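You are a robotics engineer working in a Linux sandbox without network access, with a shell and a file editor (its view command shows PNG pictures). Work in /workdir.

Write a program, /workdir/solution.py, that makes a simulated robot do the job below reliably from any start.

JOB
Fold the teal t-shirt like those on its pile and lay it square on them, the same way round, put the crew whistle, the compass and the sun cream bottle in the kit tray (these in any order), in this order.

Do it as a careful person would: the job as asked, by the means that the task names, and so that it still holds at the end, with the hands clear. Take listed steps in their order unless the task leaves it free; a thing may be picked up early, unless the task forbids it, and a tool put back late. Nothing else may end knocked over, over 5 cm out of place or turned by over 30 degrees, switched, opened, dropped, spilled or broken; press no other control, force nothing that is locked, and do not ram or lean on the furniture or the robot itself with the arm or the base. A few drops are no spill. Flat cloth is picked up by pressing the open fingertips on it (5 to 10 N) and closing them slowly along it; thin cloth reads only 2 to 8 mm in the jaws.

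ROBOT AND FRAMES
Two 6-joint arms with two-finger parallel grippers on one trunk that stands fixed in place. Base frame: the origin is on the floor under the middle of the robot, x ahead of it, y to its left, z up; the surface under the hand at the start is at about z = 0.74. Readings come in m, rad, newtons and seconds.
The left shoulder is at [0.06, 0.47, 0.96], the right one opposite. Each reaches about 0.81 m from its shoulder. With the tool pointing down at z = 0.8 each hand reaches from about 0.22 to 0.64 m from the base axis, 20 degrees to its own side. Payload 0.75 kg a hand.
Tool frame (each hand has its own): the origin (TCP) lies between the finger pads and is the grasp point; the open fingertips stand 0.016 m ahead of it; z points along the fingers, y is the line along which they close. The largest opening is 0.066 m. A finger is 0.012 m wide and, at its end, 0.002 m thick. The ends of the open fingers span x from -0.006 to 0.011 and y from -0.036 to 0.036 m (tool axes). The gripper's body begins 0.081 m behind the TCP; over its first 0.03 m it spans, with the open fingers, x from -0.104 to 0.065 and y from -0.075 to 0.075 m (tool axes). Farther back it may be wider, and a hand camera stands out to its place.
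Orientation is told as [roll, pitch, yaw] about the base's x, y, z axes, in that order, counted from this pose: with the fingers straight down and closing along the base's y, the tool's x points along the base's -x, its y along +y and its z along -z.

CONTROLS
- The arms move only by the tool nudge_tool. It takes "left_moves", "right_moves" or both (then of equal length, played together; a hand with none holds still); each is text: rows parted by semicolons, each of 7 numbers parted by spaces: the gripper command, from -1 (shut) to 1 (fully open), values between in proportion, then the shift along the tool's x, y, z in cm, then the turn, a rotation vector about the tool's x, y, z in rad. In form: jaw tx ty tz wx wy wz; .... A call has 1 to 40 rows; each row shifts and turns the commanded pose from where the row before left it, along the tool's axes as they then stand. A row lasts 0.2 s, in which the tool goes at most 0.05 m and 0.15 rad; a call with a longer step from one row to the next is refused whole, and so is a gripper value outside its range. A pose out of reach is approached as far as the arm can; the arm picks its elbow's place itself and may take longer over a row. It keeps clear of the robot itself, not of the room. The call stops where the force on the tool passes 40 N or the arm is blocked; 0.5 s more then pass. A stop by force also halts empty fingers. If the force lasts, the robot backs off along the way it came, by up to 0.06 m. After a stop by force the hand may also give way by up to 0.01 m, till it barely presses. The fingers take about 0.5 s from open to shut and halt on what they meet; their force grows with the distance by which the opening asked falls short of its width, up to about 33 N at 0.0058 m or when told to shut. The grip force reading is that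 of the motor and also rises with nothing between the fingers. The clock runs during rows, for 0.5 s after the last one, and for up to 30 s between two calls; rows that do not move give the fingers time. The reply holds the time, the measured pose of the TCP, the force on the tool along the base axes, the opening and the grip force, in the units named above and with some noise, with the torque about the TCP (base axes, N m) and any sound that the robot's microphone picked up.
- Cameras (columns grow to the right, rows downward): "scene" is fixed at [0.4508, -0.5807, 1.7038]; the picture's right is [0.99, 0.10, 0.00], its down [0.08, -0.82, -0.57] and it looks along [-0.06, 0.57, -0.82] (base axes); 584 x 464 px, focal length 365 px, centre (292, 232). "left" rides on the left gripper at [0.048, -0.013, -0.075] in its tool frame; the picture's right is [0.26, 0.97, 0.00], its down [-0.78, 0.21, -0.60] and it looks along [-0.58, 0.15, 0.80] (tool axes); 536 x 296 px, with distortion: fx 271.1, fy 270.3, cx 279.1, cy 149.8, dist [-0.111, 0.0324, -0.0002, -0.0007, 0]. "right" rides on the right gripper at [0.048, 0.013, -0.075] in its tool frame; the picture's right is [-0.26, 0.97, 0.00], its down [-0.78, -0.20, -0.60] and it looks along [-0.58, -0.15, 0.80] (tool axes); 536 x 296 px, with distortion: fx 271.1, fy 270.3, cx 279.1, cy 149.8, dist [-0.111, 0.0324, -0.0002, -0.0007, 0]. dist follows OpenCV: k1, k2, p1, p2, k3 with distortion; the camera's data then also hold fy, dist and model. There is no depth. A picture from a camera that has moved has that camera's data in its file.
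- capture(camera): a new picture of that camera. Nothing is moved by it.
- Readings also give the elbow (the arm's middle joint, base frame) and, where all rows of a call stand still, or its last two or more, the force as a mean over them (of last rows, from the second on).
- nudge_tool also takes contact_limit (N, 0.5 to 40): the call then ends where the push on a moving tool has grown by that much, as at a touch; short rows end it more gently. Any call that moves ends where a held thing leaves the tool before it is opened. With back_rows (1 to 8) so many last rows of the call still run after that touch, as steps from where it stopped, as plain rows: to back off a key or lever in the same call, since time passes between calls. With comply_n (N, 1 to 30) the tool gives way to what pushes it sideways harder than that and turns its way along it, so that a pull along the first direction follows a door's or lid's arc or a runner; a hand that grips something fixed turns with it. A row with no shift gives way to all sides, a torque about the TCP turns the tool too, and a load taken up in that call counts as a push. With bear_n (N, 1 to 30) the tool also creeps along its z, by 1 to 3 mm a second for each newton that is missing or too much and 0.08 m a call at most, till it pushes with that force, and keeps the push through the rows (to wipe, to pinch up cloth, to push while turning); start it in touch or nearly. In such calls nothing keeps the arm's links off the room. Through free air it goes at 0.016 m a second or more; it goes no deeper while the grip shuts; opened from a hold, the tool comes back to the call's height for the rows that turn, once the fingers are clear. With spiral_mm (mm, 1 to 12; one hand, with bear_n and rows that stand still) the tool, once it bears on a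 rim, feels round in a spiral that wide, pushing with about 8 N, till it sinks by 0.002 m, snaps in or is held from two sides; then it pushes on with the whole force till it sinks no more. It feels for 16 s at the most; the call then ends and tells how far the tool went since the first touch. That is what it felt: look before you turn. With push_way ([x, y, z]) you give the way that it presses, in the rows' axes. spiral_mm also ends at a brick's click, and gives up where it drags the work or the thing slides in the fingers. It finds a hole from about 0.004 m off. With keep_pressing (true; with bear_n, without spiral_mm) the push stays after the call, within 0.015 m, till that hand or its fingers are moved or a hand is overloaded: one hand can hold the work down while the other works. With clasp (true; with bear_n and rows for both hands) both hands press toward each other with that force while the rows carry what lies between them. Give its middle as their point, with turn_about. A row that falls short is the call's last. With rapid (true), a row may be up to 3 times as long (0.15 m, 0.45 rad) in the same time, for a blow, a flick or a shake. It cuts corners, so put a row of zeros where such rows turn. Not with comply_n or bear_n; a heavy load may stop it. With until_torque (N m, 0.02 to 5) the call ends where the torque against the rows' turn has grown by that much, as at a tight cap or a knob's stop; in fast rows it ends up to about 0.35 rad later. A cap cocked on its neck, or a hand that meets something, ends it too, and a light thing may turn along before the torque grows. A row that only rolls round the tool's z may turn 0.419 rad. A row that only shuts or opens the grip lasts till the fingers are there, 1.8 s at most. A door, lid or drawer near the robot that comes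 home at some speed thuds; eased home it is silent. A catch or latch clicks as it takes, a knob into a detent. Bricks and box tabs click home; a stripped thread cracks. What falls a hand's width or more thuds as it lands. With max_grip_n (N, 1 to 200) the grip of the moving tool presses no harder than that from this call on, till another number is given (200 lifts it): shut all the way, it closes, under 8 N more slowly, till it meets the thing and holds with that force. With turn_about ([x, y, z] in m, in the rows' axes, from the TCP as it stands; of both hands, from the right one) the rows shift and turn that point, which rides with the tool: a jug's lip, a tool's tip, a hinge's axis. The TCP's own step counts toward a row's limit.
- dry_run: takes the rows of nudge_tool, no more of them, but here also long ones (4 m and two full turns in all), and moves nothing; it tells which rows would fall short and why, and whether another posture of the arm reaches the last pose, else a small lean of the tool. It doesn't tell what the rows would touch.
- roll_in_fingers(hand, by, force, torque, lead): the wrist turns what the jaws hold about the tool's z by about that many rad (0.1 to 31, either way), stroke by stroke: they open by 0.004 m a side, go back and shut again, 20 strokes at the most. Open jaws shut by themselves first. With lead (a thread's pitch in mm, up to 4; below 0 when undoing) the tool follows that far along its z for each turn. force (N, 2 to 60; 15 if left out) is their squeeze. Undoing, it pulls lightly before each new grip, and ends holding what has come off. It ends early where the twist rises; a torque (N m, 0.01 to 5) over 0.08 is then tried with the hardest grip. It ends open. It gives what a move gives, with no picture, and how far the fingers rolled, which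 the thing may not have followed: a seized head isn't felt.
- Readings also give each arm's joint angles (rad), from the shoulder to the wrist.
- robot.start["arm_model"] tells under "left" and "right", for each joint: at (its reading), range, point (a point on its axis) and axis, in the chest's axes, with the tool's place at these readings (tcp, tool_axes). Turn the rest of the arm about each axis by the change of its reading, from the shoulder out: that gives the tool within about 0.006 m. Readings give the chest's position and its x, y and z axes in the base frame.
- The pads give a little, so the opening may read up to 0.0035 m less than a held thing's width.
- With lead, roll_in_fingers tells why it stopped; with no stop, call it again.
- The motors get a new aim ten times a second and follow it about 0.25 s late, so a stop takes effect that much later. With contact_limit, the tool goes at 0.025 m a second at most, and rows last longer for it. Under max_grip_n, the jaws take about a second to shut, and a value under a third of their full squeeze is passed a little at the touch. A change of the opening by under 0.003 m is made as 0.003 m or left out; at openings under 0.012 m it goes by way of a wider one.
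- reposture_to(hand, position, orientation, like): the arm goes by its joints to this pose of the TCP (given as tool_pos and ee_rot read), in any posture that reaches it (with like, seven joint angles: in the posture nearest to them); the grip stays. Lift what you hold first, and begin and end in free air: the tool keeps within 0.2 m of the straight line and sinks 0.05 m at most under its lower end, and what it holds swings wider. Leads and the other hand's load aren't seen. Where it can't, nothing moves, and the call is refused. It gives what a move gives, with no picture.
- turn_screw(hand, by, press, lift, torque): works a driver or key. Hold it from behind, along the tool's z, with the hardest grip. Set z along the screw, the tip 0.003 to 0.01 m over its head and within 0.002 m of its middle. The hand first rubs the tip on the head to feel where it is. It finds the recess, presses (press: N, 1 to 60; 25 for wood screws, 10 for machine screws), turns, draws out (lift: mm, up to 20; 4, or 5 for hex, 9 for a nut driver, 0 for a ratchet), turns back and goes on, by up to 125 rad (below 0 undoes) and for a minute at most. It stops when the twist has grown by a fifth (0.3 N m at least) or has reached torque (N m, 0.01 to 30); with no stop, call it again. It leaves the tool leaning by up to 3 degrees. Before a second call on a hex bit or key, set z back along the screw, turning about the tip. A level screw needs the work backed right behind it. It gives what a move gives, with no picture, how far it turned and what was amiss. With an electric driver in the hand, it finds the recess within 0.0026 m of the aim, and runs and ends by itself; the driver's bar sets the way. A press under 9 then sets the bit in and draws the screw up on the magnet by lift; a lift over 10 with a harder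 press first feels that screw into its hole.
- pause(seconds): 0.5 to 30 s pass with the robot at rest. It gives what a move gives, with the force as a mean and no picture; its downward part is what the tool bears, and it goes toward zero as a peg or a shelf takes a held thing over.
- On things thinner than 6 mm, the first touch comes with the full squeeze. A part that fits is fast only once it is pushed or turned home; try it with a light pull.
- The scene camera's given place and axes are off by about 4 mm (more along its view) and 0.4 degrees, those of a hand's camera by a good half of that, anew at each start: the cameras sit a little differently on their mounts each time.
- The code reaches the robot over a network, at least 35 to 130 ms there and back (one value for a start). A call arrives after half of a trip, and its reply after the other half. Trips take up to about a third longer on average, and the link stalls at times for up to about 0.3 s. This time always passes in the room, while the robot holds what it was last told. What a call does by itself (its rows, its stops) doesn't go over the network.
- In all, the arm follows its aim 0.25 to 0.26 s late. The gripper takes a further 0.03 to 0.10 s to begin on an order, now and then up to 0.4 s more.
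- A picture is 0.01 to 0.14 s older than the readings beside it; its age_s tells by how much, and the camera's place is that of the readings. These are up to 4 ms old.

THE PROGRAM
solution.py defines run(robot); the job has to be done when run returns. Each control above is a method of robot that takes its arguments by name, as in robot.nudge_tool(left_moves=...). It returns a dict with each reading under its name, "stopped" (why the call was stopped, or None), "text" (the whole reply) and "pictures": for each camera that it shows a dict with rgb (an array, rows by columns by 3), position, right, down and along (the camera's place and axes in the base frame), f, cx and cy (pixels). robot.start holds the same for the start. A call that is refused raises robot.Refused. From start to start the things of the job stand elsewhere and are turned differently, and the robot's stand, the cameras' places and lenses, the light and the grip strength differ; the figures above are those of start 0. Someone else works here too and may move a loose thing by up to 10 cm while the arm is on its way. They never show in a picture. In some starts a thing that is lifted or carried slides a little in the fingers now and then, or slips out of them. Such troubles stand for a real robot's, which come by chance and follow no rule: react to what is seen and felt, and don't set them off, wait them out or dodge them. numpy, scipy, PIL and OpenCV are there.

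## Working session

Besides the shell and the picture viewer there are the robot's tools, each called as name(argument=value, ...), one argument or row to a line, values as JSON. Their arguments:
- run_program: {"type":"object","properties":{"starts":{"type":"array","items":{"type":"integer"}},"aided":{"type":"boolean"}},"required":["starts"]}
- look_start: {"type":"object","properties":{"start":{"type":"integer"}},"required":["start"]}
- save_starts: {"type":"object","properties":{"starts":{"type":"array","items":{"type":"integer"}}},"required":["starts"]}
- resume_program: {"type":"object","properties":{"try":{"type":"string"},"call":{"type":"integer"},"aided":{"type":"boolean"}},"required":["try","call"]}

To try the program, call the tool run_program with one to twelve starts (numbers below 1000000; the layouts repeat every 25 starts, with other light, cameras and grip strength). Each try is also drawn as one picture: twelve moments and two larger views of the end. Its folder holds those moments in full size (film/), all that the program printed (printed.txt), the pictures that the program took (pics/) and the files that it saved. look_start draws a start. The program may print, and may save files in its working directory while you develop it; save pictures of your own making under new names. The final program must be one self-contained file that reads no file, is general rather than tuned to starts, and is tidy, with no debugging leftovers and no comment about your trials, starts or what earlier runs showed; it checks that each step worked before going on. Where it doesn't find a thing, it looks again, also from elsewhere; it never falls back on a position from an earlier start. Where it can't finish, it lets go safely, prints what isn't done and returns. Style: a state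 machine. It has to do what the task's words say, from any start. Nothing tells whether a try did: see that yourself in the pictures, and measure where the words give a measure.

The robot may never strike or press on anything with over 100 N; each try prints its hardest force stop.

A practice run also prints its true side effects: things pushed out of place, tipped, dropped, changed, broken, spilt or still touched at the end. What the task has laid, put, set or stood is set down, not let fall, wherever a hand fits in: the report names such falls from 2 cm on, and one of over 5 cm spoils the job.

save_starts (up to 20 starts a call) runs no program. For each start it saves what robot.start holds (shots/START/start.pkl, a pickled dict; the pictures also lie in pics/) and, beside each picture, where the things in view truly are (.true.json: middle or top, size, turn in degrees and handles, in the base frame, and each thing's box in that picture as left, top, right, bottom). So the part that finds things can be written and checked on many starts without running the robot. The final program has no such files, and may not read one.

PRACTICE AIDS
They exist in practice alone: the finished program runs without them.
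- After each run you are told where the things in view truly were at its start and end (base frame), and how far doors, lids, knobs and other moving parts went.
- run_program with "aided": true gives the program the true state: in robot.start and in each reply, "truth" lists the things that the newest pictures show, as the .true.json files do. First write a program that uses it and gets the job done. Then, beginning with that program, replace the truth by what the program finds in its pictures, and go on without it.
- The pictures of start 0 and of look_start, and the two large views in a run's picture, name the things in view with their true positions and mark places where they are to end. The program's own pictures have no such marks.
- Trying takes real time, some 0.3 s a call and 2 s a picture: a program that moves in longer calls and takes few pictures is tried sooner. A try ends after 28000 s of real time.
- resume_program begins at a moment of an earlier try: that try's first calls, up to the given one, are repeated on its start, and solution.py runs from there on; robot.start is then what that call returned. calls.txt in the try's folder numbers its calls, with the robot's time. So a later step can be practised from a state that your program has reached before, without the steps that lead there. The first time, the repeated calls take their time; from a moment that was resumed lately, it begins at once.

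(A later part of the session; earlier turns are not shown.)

```bash
cd /workdir && cat src/g_job.py
```

```text
# ---------------------------------------------------------------- the job

MOST_VISITS = 10                       # to one state, for one thing


class Job:
    """The state machine. Each state does one step, checks it and gives the next state."""

    def __init__(self, robot):
        self.rig = Rig(robot)
        self.survey = Survey(self.rig)
        self.shirt = self.shoulder_views = self.guess = self.packet = self.pile = None
        self.sleeves_out, self.brushed = HANDS, 0
        self.tray = self.thing = self.seen = self.hand = self.tilt = None
        self.stacked, self.packed = False, set()

    def run(self):
        retry_from = {self.find_shirt: self.find_shirt, self.fold_sleeves: self.check_sleeves, self.swing: self.check_packet,
                      self.brush_collar: self.check_packet, self.stack: self.check_packet, self.check_tray: self.check_tray,
                      self.find_thing: self.check_tray, self.pick_up: self.find_thing, self.pass_on: self.check_tray, self.put_in_tray: self.check_tray}
        state, visits = self.find_shirt, Counter()
        while state:
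            visits[state, self.thing] += 1
            if visits[state, self.thing] > MOST_VISITS:
                print('Giving up at the step', state.__name__)
                break
            try:
                state = state()
            except Failed as reason:
                print('%s: %s' % (state.__name__, reason))
                self.rig.let_go_safely()
                state = retry_from.get(state)
        self.finish()

    def finish(self):
        self.rig.let_go_safely()
        try:
            self.rig.park()
        except Failed as reason:
            print('park: %s' % reason)
        undone = [] if self.stacked else ['the t-shirt is not folded square onto its pile']
        undone += ['the %s is not in the kit tray' % thing.name for thing in KIT if thing not in self.packed]
        print('Not done: ' + '; '.join(undone) if undone else 'The job is done.')

    def find_shirt(self):
        rig = self.rig
        rig.park()
        scene = rig.look('scene')
        shirt = find_shape(scene, OUTLINE, CLOTH, 0.42, (0.1, -0.7), (0.95, 0.7))
        if shirt:
            shirt = calibrate([scene], shirt)[0]
        else:
            shirt = find_shape(rig.look_down('right', np.array([0.42, 0.0]), 1.22), OUTLINE, CLOTH, 0.42, (0.1, -0.7), (0.95, 0.7))
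        if not shirt:
            raise Failed('the flat shirt is not to be seen')
        shirt, errors, fits = calibrate([scene] + calibration_views(rig, shirt), shirt)
        if min(fits['left'], fits['right']) < 0.6:
            raise Failed("the hands' pictures do not fit the shirt's outline")
        rig.correct(errors)
        self.survey.note(scene)
        self.shirt = shirt
        return self.fold_hem

    def fold_hem(self):
        self.shirt = fold_hem_corners(self.rig, self.shirt)
        return self.fold_sleeves

    def fold_sleeves(self):
        fold_sleeves(self.rig, self.shirt, self.sleeves_out)
        return self.check_sleeves

    def check_sleeves(self):
        shirt = self.shirt
        self.shoulder_views = {hand: self.rig.look_down(hand, shirt.at(0.36, SIDE[hand] * 0.09), 1.05, -SIDE[hand] * 0.6) for hand in HANDS}
        self.sleeves_out = [hand for hand, view in self.shoulder_views.items()
                            if cloth_area(view, shirt, (0.2, 0.42), sorted((SIDE[hand] * 0.14, SIDE[hand] * 0.22))) > 0.003]
        return self.fold_sleeves if self.sleeves_out else self.fold_in_half

    def fold_in_half(self):
        self.guess = fold_in_half(self.rig, self.shirt, self.shoulder_views)
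        return self.check_packet

    def check_packet(self):
        self.packet = find_packet(self.rig, self.guess)
        self.guess = self.packet.frame
        self.pile = find_pile(self.rig, self.pile, self.packet.middle.origin[1] - 0.12)
        if abs(wrap(self.packet.frame.angle - self.pile.frame.angle)) > 0.45:
            return self.swing
        return self.brush_collar if self.packet.length < 0.214 and self.brushed < 2 else self.stack

    def swing(self):
        self.guess = swing_round(self.rig, self.packet, self.pile.frame.angle)
        return self.check_packet

    def brush_collar(self):
        self.brushed += 1
        brush_collar(self.rig, self.packet)
        return self.check_packet

    def stack(self):
        draw_onto(self.rig, self.packet, self.pile)
        return self.check_stack

    def check_stack(self):
        overhang, askew = lie_on_pile(self.rig.look_down('right', self.pile.middle.at(0, 0.04), 1.2), self.pile)
        self.stacked = overhang < 0.03 and askew is not None and abs(askew) < 0.22
        return self.check_tray

    def check_tray(self):
        self.tray = self.survey.locate(TRAY)
        self.packed = {thing for thing in KIT if inside_tray(self.survey.latest[thing], self.tray)}
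        return self.find_thing

    def find_thing(self):
        for self.thing in KIT:
            if self.thing not in self.packed:
                self.seen = self.survey.locate(self.thing)
                if not inside_tray(self.seen, self.tray):
                    return self.pick_up
                self.packed.add(self.thing)
        return None

    def pick_up(self):
        rig, place = self.rig, self.seen.frame.origin
        packer = rig.nearer_hand(self.tray.frame.origin)
        self.hand = packer if rig.arms[packer].radius(place) < 0.64 else rig.nearer_hand(place)
        self.tilt = pick_up(rig, self.hand, self.thing, self.seen, self.survey.others(self.thing))
        return self.put_in_tray if self.hand == packer else self.pass_on

    def pass_on(self):
        arm = self.rig.arms[self.hand]
        via = np.array([np.clip(arm.goal.xy[0], 0.45, 0.58), arm.side * 0.1])
        relay = max(RELAYS, key=lambda spot: min([0.06] + [other.distance(spot) for other in self.survey.others(self.thing)]))
        end = self.carry([via], [grip_pose(self.seen.shape, relay, yaw, self.tilt, 0.0) for yaw in turns_of(0.0, math.pi / 8)])
        if not set_down(self.rig, self.hand, end):
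            raise Failed('the %s met something on its way down' % self.thing.name)
        return self.check_tray

    def put_in_tray(self):
        end = self.carry([], slot_poses(self.thing, self.seen, self.rig.arms[self.hand].goal.yaw, self.tilt, self.tray))
        if set_down(self.rig, self.hand, end):
            return self.check_tray
        print('put_in_tray: the %s met something on its way down' % self.thing.name)
        return self.pass_on

    def carry(self, via, poses):
        """Carries the held thing to above the easiest of these poses and gives that. Notes where the thing has got to."""
        arm = self.rig.arms[self.hand]
        end = easiest(self.rig, self.hand, poses, lambda pose: 0.1 * abs(pose.yaw - arm.goal.yaw))
        obstacles = [(other.distance, other.shape.top) for other in self.survey.others(self.thing)]
        try:
            carry(self.rig, self.hand, via, end, obstacles + [(self.pile.distance, PILE_TOP + 0.035 - TABLE)])
        finally:
            self.survey.seen[self.thing] = self.seen.at(arm.tip[:2])
        return end


def run(robot):
    Job(robot).run()
```

```bash
cd /workdir && cat src/e_things.py src/f_kit.py
```

```text
# ---------------------------------------------------------------- seeing the kit

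def oval(half_u, half_v, rounding):
    """A rectangle with rounded corners."""
    angles = np.linspace(0, 2 * math.pi, 20, endpoint=False) + math.pi / 20
    ring = np.c_[np.cos(angles), np.sin(angles)]
    return rounding * ring + np.sign(ring) * (half_u - rounding, half_v - rounding)


class Shape:
    """One way for a thing to rest, as upright prisms, the first round the place where it is gripped.

    The jaws should close along v, or within the slack (rad) of it. It looks the same after a turn by the period.
    """

    def __init__(self, outlines, height, cap=0.0, grip_height=0.003, period=math.pi, slack=0.4):
        self.outlines, self.height, self.top = outlines, height, height + cap
        self.grip_height, self.period, self.slack = grip_height, period, slack

    def width(self, angle=0.0):
        """What the jaws meet when they are turned by this angle against the thing."""
        return np.ptp(self.outlines[0] @ heading(angle + math.pi / 2))

    def silhouette(self, view, frame, corner, size):
        image = np.zeros(size[::-1], np.uint8)
        for outline in self.outlines:
            points = [np.c_[frame.world(outline), np.full(len(outline), z)] for z in (TABLE, TABLE + self.height)]
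            pixels = np.round(16 * (view.project(np.vstack(points)) - corner)).astype(np.int32)
            cv2.fillConvexPoly(image, cv2.convexHull(pixels), 1, shift=4)
        return image > 0


class Thing:
    """A rigid thing: its hue (degrees; None for grey), least saturation, how far apart its coloured parts lie, its shapes."""

    def __init__(self, name, hue, saturation, span, shapes):
        self.name, self.hue, self.saturation, self.span, self.shapes = name, hue, saturation, span, shapes


BARREL, MOUTHPIECE = oval(0.0115, 0.0115, 0.0115), rectangle(0.0, 0.039, 0.004)
WHISTLE = Thing('whistle', (85, 150), 0.3, 0.0,
                [Shape([BARREL, MOUTHPIECE + (0, 0.0075)], 0.019, period=2 * math.pi),
                 Shape([BARREL, MOUTHPIECE - (0, 0.0075)], 0.019, period=2 * math.pi),
                 Shape([rectangle(-0.025, 0.025, 0.0095)], 0.016)])
COMPASS = Thing('compass', (-20, 21), 0.24, 0.052, [Shape([oval(0.024, 0.024, 0.024)], 0.018, period=0.0, slack=math.pi)])
BOTTLE = Thing('sun cream bottle', (33, 58), 0.55, 0.052,
               [Shape([oval(0.021, 0.014, 0.011)], 0.068, cap=0.018, grip_height=0.035, slack=math.pi),
                Shape([oval(0.035, 0.021, 0.005)], 0.026),
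                Shape([oval(0.035, 0.014, 0.005)], 0.038, grip_height=0.01)])
TRAY = Thing('kit tray', None, 0.0, 0.0, [Shape([rectangle(-0.085, 0.085, 0.075)], 0.035)])
KIT = (COMPASS, WHISTLE, BOTTLE)


class Sighting:
    """Where a thing is, how it rests, how well that fits the picture and how much of it was in view."""

    def __init__(self, frame, shape, fit, in_view):
        self.frame, self.shape, self.fit, self.in_view = frame, shape, fit, in_view

    @property
    def footprint(self):
        return cv2.convexHull(self.frame.world(np.vstack(self.shape.outlines)).astype(np.float32))

    def at(self, xy):
        return Sighting(Frame(xy, self.frame.angle), self.shape, self.fit, self.in_view)

    def distance(self, xy):
        """How far a point is from the thing's rim."""
        return abs(cv2.pointPolygonTest(self.footprint, tuple(map(float, xy)), True))


def over_table(xy):
    return (xy[..., 0] > 0.185) & (xy[..., 0] < 0.8) & (np.abs(xy[..., 1]) < 0.76)


def colour_masks(view, thing):
    """Masks of the thing's colour over the table, and of the robot, which may hide some of it."""
    hue, saturation, value = cv2.cvtColor(cv2.GaussianBlur(view.rgb, (0, 0), 0.7).astype(np.float32), cv2.COLOR_RGB2HSV).transpose(2, 0, 1)
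    pixels = np.dstack(np.meshgrid(*map(np.arange, hue.shape[::-1])))
    inside = over_table(view.on_level(pixels, TABLE + 0.02)).reshape(hue.shape)
    table = inside & (value > 100) & (hue > 25) & (hue < 70) & (saturation > 0.14) & (saturation < 0.45)
    table_saturation, table_value = (np.median(saturation[table]), np.median(value[table])) if table.any() else (0.25, 180)
    robot = (value < 0.42 * table_value) & (saturation < 0.42)
    if thing.hue is None:
        mask = (saturation < 0.68 * table_saturation) & (value > 0.45 * table_value)
    else:
        mask = ((hue - thing.hue[0]) % 360 < thing.hue[1] - thing.hue[0]) & (saturation > thing.saturation) & (value > 0.2 * table_value)
    mask = cv2.morphologyEx((mask & inside & ~robot).astype(np.uint8), cv2.MORPH_OPEN, square(3 if thing.hue is None else 1))
    return cv2.morphologyEx(mask, cv2.MORPH_CLOSE, square(3)), cv2.dilate(cv2.erode(robot.astype(np.uint8), square(4)), square(7))


def fit_blob(view, shapes, rim, robot):
    """The place and the one of these shapes whose silhouette covers a blob best."""
    left, top, width, height = cv2.boundingRect(rim)
    margin = max(width, height) // 2 + 4
    corner, size = np.array([left, top]) - margin, (width + 2 * margin, height + 2 * margin)
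    visible = cv2.warpAffine(1 - robot, np.c_[np.eye(2), -corner], size) > 0
    blob = (cv2.fillPoly(np.zeros(size[::-1], np.uint8), [rim - corner], 1) > 0) & visible
    best = None

    def middle(mask, shape):
        return view.on_level(np.argwhere(mask).mean(0)[::-1] + corner, TABLE + shape.height / 2)[0]

    for shape in shapes if blob.any() else []:
        aim = middle(blob, shape)
        for angle in np.arange(0, shape.period + 1e-3, math.radians(5)):
            frame = Frame(aim, angle)
            for _ in range(3):
                drawn = shape.silhouette(view, frame, corner, size) & visible
                frame = Frame(frame.origin + aim - middle(drawn, shape), angle) if drawn.any() else frame
            drawn = shape.silhouette(view, frame, corner, size)
            fit = (drawn & blob).sum() / (drawn & visible | blob).sum()
            if best is None or fit > best.fit:
                best = Sighting(frame, shape, fit, (drawn & visible).sum() / max(1, drawn.sum()))
    return best


def patches(view, mask, span):
    """The rims of a mask's patches, in groups: those within a span of a larger one belong to it."""
    groups = []
    for rim in sorted(cv2.findContours(mask, cv2.RETR_EXTERNAL, cv2.CHAIN_APPROX_NONE)[0], key=len, reverse=True):
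        place = view.on_level(rim.mean(0), TABLE + 0.02)[0]
        group = next((rims for middle, rims in groups if np.linalg.norm(place - middle) < span), None)
        if group is None:
            groups.append((place, [rim]))
        elif len(rim) > 0.1 * len(group[0]):
            group.append(rim)
    return [rims for _, rims in groups]


def find_thing(view, thing, shapes=None):
    """The best sighting of a thing in a picture, in any of its shapes or in one of these, or None."""
    mask, robot = colour_masks(view, thing)
    cloth, sightings = cloth_and_table(view)[0], []
    footprint = sum(cv2.contourArea(outline.astype(np.float32)) for outline in thing.shapes[0].outlines)
    for rims in patches(view, mask, thing.span):
        rim = cv2.convexHull(np.vstack(rims)) if len(thing.shapes[0].outlines) == 1 else rims[0]
        if not 0.3 < cv2.contourArea(view.on_level(rim, TABLE + 0.02).astype(np.float32)) / footprint < 8:
            continue
        around = cv2.polylines(np.zeros_like(mask), [rim], True, 1, 9) > mask
        if cloth[around].mean() < 0.4:
            sightings.append(fit_blob(view, shapes or thing.shapes, rim, robot))
    least_fit = 0.55 if view.arm else 0.3
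    return max((seen for seen in sightings if seen and seen.fit > least_fit and seen.in_view > 0.3), key=lambda seen: seen.fit * seen.in_view, default=None)


# ---------------------------------------------------------------- handling the kit

TRAY_FLOOR = 0.004
RELAYS = np.array([(0.40, 0.0), (0.47, -0.04), (0.34, 0.05)])      # where one hand sets a thing down for the other
SEARCH_SPOTS = [np.array(spot) for spot in ((0.36, 0.42), (0.54, 0.42), (0.32, 0.60), (0.52, 0.60), (0.58, -0.30), (0.58, -0.50),
                                            (0.45, 0.15), (0.45, -0.10), (0.36, -0.58), (0.28, 0.20), (0.28, -0.10))]
SLOTS = {COMPASS: (-0.02, -0.03, math.pi / 2), WHISTLE: (-0.022, 0.036, 0.0), BOTTLE: (0.04, 0.0, 0.0)}    # u is toward the robot


class Survey:
    """Where the tray and the things of the kit were last seen."""

    def __init__(self, rig):
        self.rig, self.seen, self.latest = rig, {}, {}

    def note(self, view):
        self.latest = {thing: find_thing(view, thing) for thing in (TRAY,) + KIT}
        for thing, seen in self.latest.items():
            if seen and (thing not in self.seen or view.arm and seen.fit > 0.7 and seen.in_view > 0.9):
                self.seen[thing] = seen
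        return self.latest

    def locate(self, thing):
        """Looks at the thing from straight above: where it was last seen, and then all over the table."""
        if thing not in self.seen:
            self.note(self.rig.look('scene'))
        spots, second_looks = list(SEARCH_SPOTS), 4
        if thing in self.seen:
            last = self.seen[thing].frame.origin
            spots = [last] + sorted(spots, key=lambda spot: np.linalg.norm(spot - last))
        while spots:
            spot = spots.pop(0)
            hand = self.rig.nearer_hand(spot)
            self.rig.make_room(hand)
            seen = self.note(self.rig.look_down(hand, spot, 1.16 if thing is TRAY else 1.08, SIDE[hand] * (1.57, 0.6)[second_looks % 2]))[thing]
            plain = seen and (seen.fit > 0.65 and seen.in_view > 0.9 or not second_looks)
            if plain and np.linalg.norm(seen.frame.origin - spot) < 0.07:
                self.seen[thing] = seen
                return seen
            if seen and second_looks:
                spots.insert(0, seen.frame.origin)
                second_looks -= 1
        self.seen.pop(thing, None)
        raise Failed('the %s is not to be seen' % thing.name)

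    def others(self, thing):
        return [seen for other, seen in self.seen.items() if other is not thing]


def inside_tray(seen, tray):
    return seen and (np.abs(tray.frame.local(seen.footprint[:, 0])) < (0.088, 0.078)).all()


def grip_pose(shape, xy, yaw, tilt, gap):
    """The pose with the pads round a thing that stands on the table, the fingers tilted in the pads' plane."""
    lean = tilt * heading(yaw)
    return Pose(xy + lean * min(FINGERTIP, (shape.height - shape.grip_height) / 2), TABLE + shape.grip_height + 0.011 * abs(tilt), yaw, lean, gap)


def turns_of(angle, period):
    """The yaws within the wrist's range that differ from this one by whole periods."""
    return [yaw for yaw in wrap(angle, period) + period * np.arange(-8, 9) if abs(yaw) < 1.9]


def easiest(rig, hand, poses, cost):
    """The cheapest of the poses that clears the robot; a lean that the arm has to add counts as a cost."""
    arm = rig.arms[hand]
    poses = sorted(poses, key=lambda pose: cost(pose) + 3 * np.linalg.norm(arm.leaning(pose).lean - pose.lean) + 0.1 * abs(pose.yaw))
    return next((pose for pose in poses[:30] if pose.xy[0] > 0.33 or rig.clears_body(hand, pose.but(by=(-0.006, 0.0), up=-0.004))), poses[0])


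def plan_grip(rig, hand, seen, obstacles):
    """The pose in which to grip a thing: square to it, upright, and with room for the fingers, as far as can be."""
    shape, poses = seen.shape, []

    def askew(yaw):
        return abs(wrap(yaw - seen.frame.angle, math.pi))

    def cost(pose):
        fingers = [Frame(pose.xy, pose.yaw).at(0, side * (pose.gap / 2 + 0.006)) for side in (1, -1)]
        room = min([other.distance(finger) for other in obstacles for finger in fingers] + [0.02])
        return np.linalg.norm(pose.lean) + 40 * (0.02 - room) + (0.8 * askew(pose.yaw) if shape.period else 0.0)

    for yaw in turns_of(seen.frame.angle, math.pi / 8):
        if askew(yaw) < shape.slack:
            gap = min(OPEN, shape.width(yaw - seen.frame.angle) + 0.024)
            poses += [grip_pose(shape, seen.frame.origin, yaw, tilt, gap) for tilt in np.linspace(-0.9, 0.9, 13)]
    pose = rig.arms[hand].leaning(easiest(rig, hand, poses, cost))
    return pose.but(up=abs(pose.axes[2, 1]) * pose.gap / 2)


def pick_up(rig, hand, thing, seen, obstacles):
    """Grips the thing after a last look at it. Gives how far the fingers are tilted against the thing."""
    arm, shape = rig.arms[hand], seen.shape
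    rig.make_room(hand)
    pose = plan_grip(rig, hand, seen, obstacles)
    clear = shape.height + 0.01 - shape.grip_height
    over = pose.shifted((0.012, 0.0, -clear - 0.04)).but(gap=OPEN)
    rig.move({hand: [over.but(z=max(0.9, over.z)), over]})
    again = find_thing(rig.look(hand), thing, [other for other in thing.shapes if other.height == shape.height])
    if not again or np.linalg.norm(again.frame.origin - seen.frame.origin) > 0.025:
        raise Failed('the %s is no longer where it was' % thing.name)
    twist = wrap(again.frame.angle - seen.frame.angle, math.pi) if shape.period else 0.0
    pose = pose.but(by=again.frame.origin - seen.frame.origin, yaw=pose.yaw + np.clip(twist / 2, -0.15, 0.15))
    rig.move({hand: [pose.shifted((0.0, 0.0, -clear))]})
    rig.move({hand: [pose]}, step=0.015)
    if arm.force[2] > 8:
        rig.move({hand: [pose.but(z=arm.tip[2] + 0.004)]})
    rig.grip([hand], 0.0)
    if not 0.6 * shape.width() < arm.gap < pose.gap - 0.008:
        raise Failed('the fingers missed the %s' % thing.name)
    return math.atan2(-arm.axes[2, 0], -arm.axes[2, 2])


def move_held(rig, hand, path, step, **options):
    """Moves a hand that holds a thing. False if it was stopped and may be."""
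    width = rig.arms[hand].gap
    arrived = rig.move({hand: path}, step=step, **options)
    if rig.arms[hand].gap < 0.6 * width:
        raise Failed('the thing slipped from the fingers')
    return arrived


def carry(rig, hand, via, end, obstacles):
    """Carries what the hand holds to just above a pose, low over the table and just over what is in the way."""
    begin = rig.arms[hand].goal
    route = [begin.xy] + via + [end.xy]
    passed = np.vstack([np.linspace(a, b, 20) for a, b in zip(route, route[1:])])
    z = end.z + max([0.02] + [height + 0.009 for near, height in obstacles if min(map(near, passed)) < 0.045])
    move_held(rig, hand, [begin.but(z=z)] + [begin.toward(end, 0.6).but(xy=xy, z=z) for xy in via] + [end.but(z=z)], 0.025)


def set_down(rig, hand, end):
    """Lowers what the hand holds to a pose and lets go. If it meets something on the way, lifts it again and gives False."""
    arm, over = rig.arms[hand], rig.arms[hand].goal
    for _ in range(2):                 # the joints' friction may pass for a first touch
        if move_held(rig, hand, [end], 0.005, may_stop=True, contact_limit=11) or arm.tip[2] < end.z + 0.006:
            break
    if arm.tip[2] > end.z + 0.016:
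        move_held(rig, hand, [over], 0.015)
        return False
    rig.grip([hand], min(OPEN, arm.gap + 0.014))
    clear = arm.goal.shifted((0.0, 0.0, -0.06))
    rig.move({hand: [clear, clear.but(z=0.92)]}, step=0.02)
    return True


def slot_poses(thing, seen, grip_yaw, tilt, tray):
    """The poses that put the held thing in its place in the tray."""
    frame = min((tray.frame.moved(angle=quarter * math.pi / 2) for quarter in range(4)), key=lambda frame: frame.u[0])
    u, v, angle = SLOTS[thing]
    if thing is BOTTLE and seen.shape is not thing.shapes[0]:
        angle = math.pi / 2
    outline = np.vstack(seen.shape.outlines)
    middle = (outline.min(0) + outline.max(0)) / 2
    poses = []
    for yaw in turns_of(frame.angle + angle, math.pi):
        gripped = Frame(frame.at(u, v), seen.frame.angle + yaw - grip_yaw).at(*-middle)
        poses.append(grip_pose(seen.shape, gripped, yaw, tilt, 0.0).but(up=TRAY_FLOOR))
    return poses
```

```bash
cd /workdir && cat src/b_shirt.py src/c_cloth.py
```

```text
# ---------------------------------------------------------------- seeing the shirt

CLOTH = TABLE + 0.003                  # the height of the flat shirt's outline
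HALF_OUTLINE = np.array([(0.0, 0.0), (0.0, 0.1665), (0.263, 0.1663), (0.2476, 0.2034), (0.3424, 0.2626),
                         (0.4005, 0.1632), (0.4458, 0.0513), (0.435, 0.0)])     # from the hem's middle to the neck's
OUTLINE = np.vstack([HALF_OUTLINE[1:], HALF_OUTLINE[-2:0:-1] * (1, -1)])


def cloth_and_table(view):
    """Masks of the teal cloth, of the bare table and of what is dark, as the robot is."""
    red, green, blue = cv2.GaussianBlur(view.rgb, (0, 0), 0.6).astype(np.float32).transpose(2, 0, 1)
    light = (red + green + blue) / 3 + 1
    teal = ((green + blue) / 2 - red) / light
    cloth = (teal > 0.3) & (light > 28) & (blue > 0.72 * green)
    table = (teal < 0.08) & (red > 75) & (red > blue)
    dark = (teal < 0.3) & (light < 48)
    return cloth.astype(np.uint8), table.astype(np.uint8), dark.astype(np.uint8)


def cloth_edge(view):
    """Pixels where the cloth borders on the table, and the outward direction at each."""
    cloth, table, dark = cloth_and_table(view)
    clear = (cv2.dilate(table, square(7)) > 0) & (cv2.dilate(cv2.erode(dark, square(3)), square(9)) == 0)
    clear[:4] = clear[-4:] = clear[:, :4] = clear[:, -4:] = False
    rims = [rim[:, 0] for rim in cv2.findContours(cloth, cv2.RETR_EXTERNAL, cv2.CHAIN_APPROX_NONE)[0] if len(rim) > 40]
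    pixels = np.vstack(rims + [np.zeros((1, 2), int)])
    pixels = pixels[clear[pixels[:, 1], pixels[:, 0]]]
    if len(pixels) == 0:
        return np.zeros((0, 2)), np.zeros((0, 2))
    red = view.rgb[..., 0].astype(np.float32)
    outward = unit(np.stack(np.gradient(cv2.GaussianBlur(red, (0, 0), 1.5))[::-1], -1)[pixels[:, 1], pixels[:, 0]])
    along = np.arange(-3, 4.1, 0.5)
    probes = (pixels[:, None] + outward[:, None] * along[:, None]).astype(np.float32)
    rise = np.clip(np.diff(cv2.remap(red, probes[..., 0], probes[..., 1], cv2.INTER_LINEAR)), 0, None) ** 2
    return pixels + outward * (rise @ (along[1:] - 0.25) / (rise.sum(1) + 1e-6))[:, None], outward


def cloth_outline(view, z=CLOTH):
    """The cloth's edge laid on a level: pixels, places and outward normals."""
    pixels, outward = cloth_edge(view)
    if len(pixels) == 0:
        return pixels, pixels, pixels
    places = view.on_level(pixels, z)
    tangents = unit(view.on_level(pixels + outward[:, ::-1] * (1, -1), z) - places)
    normals = tangents[:, ::-1] * (1, -1)
    normals *= np.sign(((view.on_level(pixels + outward, z) - places) * normals).sum(1))[:, None]
    return pixels, places, normals


def match_outline(points, normals, outline):
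    """For each point, the nearest side of the outline that faces its way: distance, a point on it, its normal."""
    sides = np.roll(outline, -1, 0) - outline
    facing = unit(sides)[:, ::-1] * (-1, 1)
    offsets = points[:, None] - outline
    part = np.clip((offsets * sides).sum(-1) / (sides * sides).sum(-1), 0, 1)
    distance = np.linalg.norm(offsets - part[..., None] * sides, axis=-1) + (normals @ facing.T < 0.7)
    nearest = distance.argmin(1)
    return distance.min(1), outline[nearest], facing[nearest]


def find_shape(view, outline, z, most_turn, low, high):
    """The frame in which an outline covers the cloth best, looked for between two corners on the table, or None."""
    cloth, table, _ = cloth_and_table(view)
    cell, margin = 0.005, 0.03 - outline.min(0)
    pattern = np.zeros(np.ceil((outline.max(0) + margin + 0.03) / cell).astype(int), np.uint8)
    cv2.fillPoly(pattern, [np.round((outline + margin)[:, ::-1] / cell).astype(np.int32)], 1)
    pattern = 2.0 * pattern.astype(np.float32) - cv2.dilate(pattern, square(9))
    best, found = 0.35 * np.abs(pattern).sum(), None
    for angle in np.arange(-most_turn, most_turn + 0.01, 0.07):
        places = grid(Frame((0.45, 0.0), angle), (-0.75, 0.75), (-0.9, 0.9), cell)
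        seen = view.sample(cloth.astype(np.float32) - table, places, z) * ((places > low) & (places < high)).all(-1)
        _, score, _, (column, row) = cv2.minMaxLoc(cv2.matchTemplate(seen, pattern, cv2.TM_CCORR))
        if score > best:
            best, found = score, Frame(places[row, column], angle).moved(*margin)
    return found


def calibrate(views, shirt):
    """Fits the shirt's frame, the cameras' mounts and the joints' offsets to the shirt's outline in all views.

    Gives the frame, the errors by camera, and the share of each camera's edge that fits.
    """
    spread = np.r_[[0.1] * 3, [0.007] * 3, [0.004] * 3,
                   np.tile(np.r_[[0.005] * 3, [0.0025] * 3, 0.02, 0.012, 0.01, 0.06, 0.02, 0.04], 2)]
    spans = {'scene': np.arange(3, 9), 'left': np.arange(9, 21), 'right': np.arange(21, 33)}
    shots = []
    for view in views:
        pixels, places, normals = cloth_outline(view)
        normals = normals @ np.array([shirt.u, shirt.v]).T
        keep = match_outline(shirt.local(places), normals, OUTLINE)[0] < 0.04
        keep &= np.linalg.norm(shirt.local(places) - (0.44, 0.0), axis=1) > 0.06
        if view.arm:
            keep &= np.linalg.norm(places - view.position[:2], axis=1) < 0.35
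        if keep.sum() > 20:
            shots.append((view, view.rays(pixels[keep][::3]), normals[keep][::3]))

    def laid(view, rays, values):
        position, axes = view.placed(values[3:])
        return shirt.moved(*values[:3]).local(meet_level(position, rays @ axes.T, CLOTH))

    values, fits = np.zeros(33), {}
    for tolerance in [0.02] * 3 + [0.01] * 2 + [0.004] * 3 + [0.002] * 3:
        normal, pull = np.diag((0.003 / spread) ** 2), (0.003 / spread) ** 2 * values
        fits = {camera: [] for camera in spans}
        for view, rays, normals in shots:
            own = np.r_[0, 1, 2, spans[view.camera]]
            points = laid(view, rays, values[own])
            distance, anchor, facing = match_outline(points, normals, OUTLINE)
            weight = (1.0 if view.arm else 0.5) / (1 + (distance / tolerance) ** 2)
            slope = np.stack([((laid(view, rays, values[own] + 1e-5 * nudge) - points) * facing).sum(1) / 1e-5
                              for nudge in np.eye(len(own))], 1)
            normal[np.ix_(own, own)] += slope.T @ (slope * weight[:, None])
            pull[own] += slope.T @ (weight * ((points - anchor) * facing).sum(1))
            fits[view.camera] += list(distance < 0.004)
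        values -= np.linalg.solve(normal, pull)
    return (shirt.moved(*values[:3]), {camera: values[span] for camera, span in spans.items()},
            {camera: np.mean(fit or [0.0]) for camera, fit in fits.items()})


def rectangle(u0, u1, half_width):
    return np.array([(u0, half_width), (u1, half_width), (u1, -half_width), (u0, -half_width)])


def fit_outline(views, frame, outline, centre, radius, z=CLOTH, reach=0.03, turn_spread=0.05):
    """Moves the frame so that the outline lies on the cloth's edge within a radius of a point of the frame.

    Gives the new frame and the length of edge that fits along u and along v.
    """
    seen = [cloth_outline(view, z)[1:] for view in views]
    places, normals = (np.vstack(part) for part in zip(*seen))
    near = np.linalg.norm(frame.local(places) - centre, axis=1) < radius
    places, normals = places[near], normals[near]
    if len(places) < 10:
        return frame, np.zeros(2)
    pivot, outline = frame.moved(*centre), outline - centre
    prior, values = (0.01 / np.array([0.02, 0.02, turn_spread])) ** 2, np.zeros(3)
    for tolerance in reach * np.array([1, 1, 0.5, 0.25, 0.15, 0.1, 0.1]):
        fitted = pivot.moved(*values)
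        points = fitted.local(places)
        distance, anchor, facing = match_outline(points, normals @ np.array([fitted.u, fitted.v]).T, outline)
        weight = 1 / (1 + (distance / tolerance) ** 2) ** 2
        slope = np.c_[facing, points[:, 0] * facing[:, 1] - points[:, 1] * facing[:, 0]]
        values += np.linalg.solve(slope.T @ (slope * weight[:, None]) + np.diag(prior),
                                  slope.T @ (weight * ((points - anchor) * facing).sum(1)) - prior * values)
    good = distance < 0.005
    cells = [np.unique(np.round(points[good & (np.abs(facing[:, 1 - i]) > 0.4)] / 0.004), axis=0) for i in (0, 1)]
    return pivot.moved(*values).moved(*-np.asarray(centre)), 0.004 * np.array([len(c) for c in cells])


def side_of(view, frame, direction, low, high, z):
    """How far out along a direction of the frame the cloth's edge lies, between two corners of a window."""
    _, places, normals = cloth_outline(view, z)
    points, facing = frame.local(places), normals @ np.array([frame.u, frame.v]).T @ direction
    inside = (facing > 0.8) & (points > low).all(1) & (points < high).all(1)
    return np.median(points[inside] @ direction) if inside.sum() > 8 else np.nan


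def corner_of(view, guess, outward, z=CLOTH + 0.002):
    """The point of the cloth's edge near the guess that lies farthest outward, or the guess if too little is seen."""
    places = cloth_outline(view, z)[1]
    places = places[np.linalg.norm(places - guess, axis=1) < 0.05]
    if len(places) < 15:
        return guess
    reach = places @ outward
    return places[reach > np.sort(reach)[-3] - 0.003].mean(0)


def cloth_area(view, frame, u_range, v_range):
    """How much cloth is seen on the table in a window of the frame."""
    return view.sample(cloth_and_table(view)[0], grid(frame, u_range, v_range, 0.004), CLOTH).sum() * 0.004 ** 2


# ---------------------------------------------------------------- folding the shirt

HEM_FOLD, SLEEVE_FOLD = 0.091, 0.095   # the side folds' distance from the shirt's middle
HEM_AT = 0.187                         # how far out the hem is to lie: clear of the robot, with the shoulders in reach
HEM_GRIP, SLEEVE_GRIP = np.array([0.032, 0.1415]), np.array([0.305, 0.2145])
SHOULDERS = np.array([(0.3, 0.088), (0.431, 0.088), (0.4458, 0.0513), (0.435, 0.0), (0.4458, -0.0513), (0.431, -0.088), (0.3, -0.088)])
CREST = 0.575                          # how far out the shoulders are lifted
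DRAPE = 0.288                          # how far the hem then lies behind them
LAY_DOWN = [(0.20, 0.205, 0.0), (0.12, 0.135, 0.0), (0.06, 0.068, 0.09), (0.022, 0.035, 0.95)]    # from the hem, height, twist


class Pinch:
    """A pinch at the cloth's edge: one finger on the cloth at a spot, the other outward of it on the table.

    The fingers have got all the layers that they should if they stay the least gap apart.
    """

    def __init__(self, spot, outward, yaw, gap, lean=(0.0, 0.0), force=12.0, thickness=0.0, least=0.0):
        self.spot, self.outward, self.yaw, self.gap = spot, outward, yaw, gap
        self.lean, self.force, self.thickness, self.least = np.array(lean, float), force, thickness, least

    def pose(self, arm, height, gap=None):
        """The hand's pose with the lower fingertip at this height over the table."""
        gap = self.gap if gap is None else gap
        pose = Pose(self.spot, TABLE, self.yaw, self.lean, gap)
        axes = arm.place(pose)[1]
        across = axes[:, 1] * np.sign(axes[:2, 1] @ self.outward)
        return pose.but(by=across[:2] * gap / 2, up=height + abs(across[2]) * (gap / 2 + 0.002) + 0.006 * abs(axes[2, 0]))


def holds_cloth(arm):
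    return 0.0012 < arm.gap < 0.02


def draw(rig, paths, step):
    """Moves hands that hold the cloth."""
    rig.move(paths, step=step)
    if not all(holds_cloth(rig.arms[hand]) for hand in paths):
        raise Failed('the cloth slipped from the fingers')


def hover(rig, pinches, height=0.05):
    paths = {}
    for hand, pinch in pinches.items():
        arm = rig.arms[hand]
        over = pinch.pose(arm, pinch.thickness + height)
        paths[hand] = [over]
        if np.linalg.norm(over.xy - arm.goal.xy) > 0.04:
            paths[hand] = [arm.goal.but(z=max(0.86, arm.goal.z)), over.but(z=max(0.86, over.z)), over]
    rig.move(paths)


def press_and_close(rig, pinches):
    """Presses the open fingertips down and closes them along the table. Gives the hands that got no cloth."""
    arms = rig.arms
    rig.move({hand: [pinch.pose(arms[hand], pinch.thickness + 0.016)] for hand, pinch in pinches.items()})
    depth = {hand: (pinch.force - 3) * arms[hand].give(pinch.spot) - 0.002 for hand, pinch in pinches.items()}
    rig.move({hand: [pinch.pose(arms[hand], 0.006), pinch.pose(arms[hand], -depth[hand])]
              for hand, pinch in pinches.items()}, step=0.01, loaded=True, may_stop=True)
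    for _ in range(3):
        light = {hand: pinch for hand, pinch in pinches.items() if arms[hand].force[2] < 0.75 * pinch.force}
        if not light:
            break
        for hand, pinch in light.items():
            depth[hand] += max(0.0015, (pinch.force - max(3, arms[hand].force[2])) * arms[hand].give(pinch.spot))
        rig.move({hand: [pinch.pose(arms[hand], -depth[hand])] for hand, pinch in light.items()}, loaded=True, may_stop=True)
    rig.move({hand: [pinch.pose(arms[hand], -depth[hand] - 0.03 * (pinch.gap - gap), gap) for gap in np.linspace(pinch.gap, 0, 5)[1:]]
              for hand, pinch in pinches.items()}, loaded=True, may_stop=True)
    return [hand for hand, pinch in pinches.items() if not holds_cloth(arms[hand]) or arms[hand].gap < pinch.least]


def pinch_up(rig, hands, plan, look_first=False):
    """Pinches the cloth with these hands. plan(hand, view) gives a pinch, by a hand's picture if there is one."""
    pinches = {hand: plan(hand, None) for hand in hands}
    for attempt, tip_over in enumerate((0.0, 0.04, -0.03, 0.07)):
        hover(rig, pinches)
        if look_first or attempt:
            pinches = {hand: plan(hand, rig.look(hand)) for hand in pinches}
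        for hand, pinch in pinches.items():
            pinch.lean -= pinch.outward * tip_over
            pinch.least *= attempt < 2
            sideways = pinch.outward[::-1] * (1, -1)
            for _ in range(6 * (pinch.spot[0] < 0.3)):
                if rig.clears_body(hand, pinch.pose(rig.arms[hand], -0.008).but(by=(-0.005, 0.0))):
                    break
                pinch.lean -= 0.06 * sideways * np.sign(sideways[0])
        pinches = {hand: pinches[hand] for hand in press_and_close(rig, pinches)}
        if not pinches:
            return
        rig.move({hand: [pinch.pose(rig.arms[hand], 0.003), pinch.pose(rig.arms[hand], 0.02)] for hand, pinch in pinches.items()})
    raise Failed('the cloth could not be pinched')


def let_go(rig, onward, sweep):
    """Opens the hands a little, strokes the pinched cloth flat in the direction given for each, and lifts them."""
    rig.grip(onward, 0.025)
    swept = {hand: rig.arms[hand].goal.but(by=direction * sweep, up=-0.004) for hand, direction in onward.items()}
    rig.move({hand: [pose, pose.but(by=onward[hand] * 0.005, up=0.09)] for hand, pose in swept.items()}, step=0.025)


def fold_over(rig, hand, target, height):
    """Carries the pinched cloth over an arc to a target, lays it down and lets go."""
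    arm = rig.arms[hand]
    begin, path = arm.goal.but(xy=arm.tip[:2]), []
    for angle in np.linspace(0, math.pi, 7)[1:]:
        part = (1 - math.cos(angle)) / 4 + angle / (2 * math.pi)
        path.append(begin.but(by=(target - begin.xy) * part,
                              z=TABLE + height * math.sin(angle) + 0.021 * part + (0.008 if angle < 2 else 0)))
    draw(rig, {hand: path}, 0.025)
    rig.grip([hand], 0.05)
    rig.move({hand: [arm.goal.but(by=unit(target - begin.xy) * 0.01, z=0.87)]}, step=0.025)


def calibration_views(rig, shirt):
    """Pictures of the flat shirt's edge from both hands in several postures."""
    views = []
    for u, v, z, yaw in ((0.07, 0.15, 0.86, 1.57), (0.17, 0.12, 0.88, 1.57), (0.19, 0.17, 0.86, 0.0), (0.31, 0.21, 0.89, -1.57)):
        paths = {}
        for hand in HANDS:
            spot = np.maximum(shirt.at(u, SIDE[hand] * v), (0.30, -1.0))
            paths[hand] = [Pose(spot, z, shirt.angle + SIDE[hand] * yaw, gap=OPEN)]
            if not views:
                paths[hand].insert(0, paths[hand][0].but(z=0.93))
        rig.move(paths)
        views += [rig.look(hand) for hand in HANDS]
    return views


def fold_hem_corners(rig, shirt):
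    """Draws the shirt in by its hem, so that its shoulders come within reach, and folds the hem's corners in."""
    grip_u, grip_v = HEM_GRIP

    def plan(hand, view):
        side, frame = SIDE[hand], shirt
        if view:
            frame = fit_outline([view], shirt, OUTLINE, (grip_u + 0.02, side * 0.1665), 0.08)[0]
        return Pinch(frame.at(grip_u, side * grip_v), side * shirt.v, shirt.angle, 0.037, -side * shirt.v * 0.02 - shirt.u * 0.28)

    pinch_up(rig, HANDS, plan)
    pull = shirt.origin[0] - HEM_AT
    if pull > 0.005:
        held = {hand: rig.arms[hand].goal.but(xy=rig.arms[hand].tip[:2], z=TABLE + 0.008) for hand in HANDS}
        draw(rig, {hand: [pose, pose.but(by=-shirt.u * pull + SIDE[hand] * shirt.v * 0.003)] for hand, pose in held.items()}, 0.015)
        shirt = shirt.moved(u=-pull)
    for hand in ('right', 'left'):
        side = SIDE[hand]
        fold_over(rig, hand, shirt.at(grip_u, side * (2 * HEM_FOLD - grip_v - 0.006)), 0.75 * (grip_v - HEM_FOLD))
        rig.move({hand: [Pose(shirt.at(0.24, side * 0.2), 0.87, shirt.angle, gap=0.04)]})
    return shirt


def fold_sleeves(rig, shirt, hands):
    """Folds the sleeves over the back; they have swung a little about the neck, toward the hem."""
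    grip_u, grip_v = SLEEVE_GRIP

    def plan(hand, view):
        side = SIDE[hand]
        frame = shirt.moved(0.44, side * 0.05, side * 0.21).moved(-0.44, -side * 0.05)
        if view:
            frame = fit_outline([view], frame, OUTLINE, (0.305, side * 0.23), 0.09, turn_spread=0.15)[0]
        return Pinch(frame.at(grip_u, side * grip_v), side * shirt.v, shirt.angle, 0.036, -side * shirt.v * 0.02, 9.0)

    pinch_up(rig, hands, plan, look_first=True)
    for hand in sorted(hands, key=SIDE.get):
        side = SIDE[hand]
        fold_over(rig, hand, shirt.at(grip_u - 0.005, side * (2 * SLEEVE_FOLD - grip_v - 0.004)), 0.75 * (grip_v - SLEEVE_FOLD))
        rig.move({hand: [Pose(shirt.at(0.16, side * 0.24), 0.9, shirt.angle + side * 0.6, gap=0.04)]})


def fold_in_half(rig, shirt, views):
    """Brings the shoulders over to the hem, which turns the shirt's front up. Gives the packet's frame.

    The hands twist only at the end, which lays the collar flat; in the air it would open the side folds.
    """
    top = fit_outline(views.values(), shirt, SHOULDERS, (0.435, 0.0), 0.08, CLOTH + 0.002, turn_spread=0.01)[0]

    def plan(hand, view):
        side = SIDE[hand]
        outward, inward = heading(top.angle + side * math.pi / 4), heading(top.angle - side * math.pi / 4)
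        spot = corner_of(view or views[hand], top.at(0.43, side * 0.088), heading(top.angle + side * 0.95)) - 0.037 * outward
        tilt = np.clip(5.6 * (rig.arms[hand].radius(spot + outward * 0.025) - 0.59), 0.45, 0.66)
        return Pinch(spot, outward, top.angle - side * math.pi / 4, 0.051, inward * tilt - outward * 0.02, 14.0, 0.012)

    pinch_up(rig, HANDS, plan)
    strip = Frame(shirt.origin, math.atan2(*(top.at(0.42, 0) - shirt.origin)[::-1]))
    grips = {hand: strip.local(rig.arms[hand].tip) for hand in HANDS}
    length, crest = np.mean([grip[0] for grip in grips.values()]), CREST - strip.origin[0]
    hem = crest - DRAPE
    places = [(length, 0.03, 0.0), (length - 0.01, 0.11, 0.0), (crest, 0.21, 0.0)] + [(hem + u, *rest) for u, *rest in LAY_DOWN]
    paths = {hand: [] for hand in HANDS}
    for hand in HANDS:
        side, begin = SIDE[hand], rig.arms[hand].goal
        for (u, height, twist), part in zip(places, (0.0, 0.2, 0.5, 0.75, 1.0, 1.0, 1.0)):
            paths[hand].append(Pose(strip.at(u, grips[hand][1] + side * 0.006 * min(1, 0.5 + part)), TABLE + height,
                                    begin.yaw - side * twist, begin.lean * (1 - part) - side * strip.v * 0.42 * part))
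    draw(rig, paths, 0.03)
    let_go(rig, {hand: -strip.u for hand in HANDS}, 0.03)
    rig.move({hand: [Pose((0.34, strip.origin[1] + SIDE[hand] * 0.3), 0.95, gap=0.04)] for hand in HANDS})
    return strip.moved(u=hem + 0.19, angle=math.pi)
```

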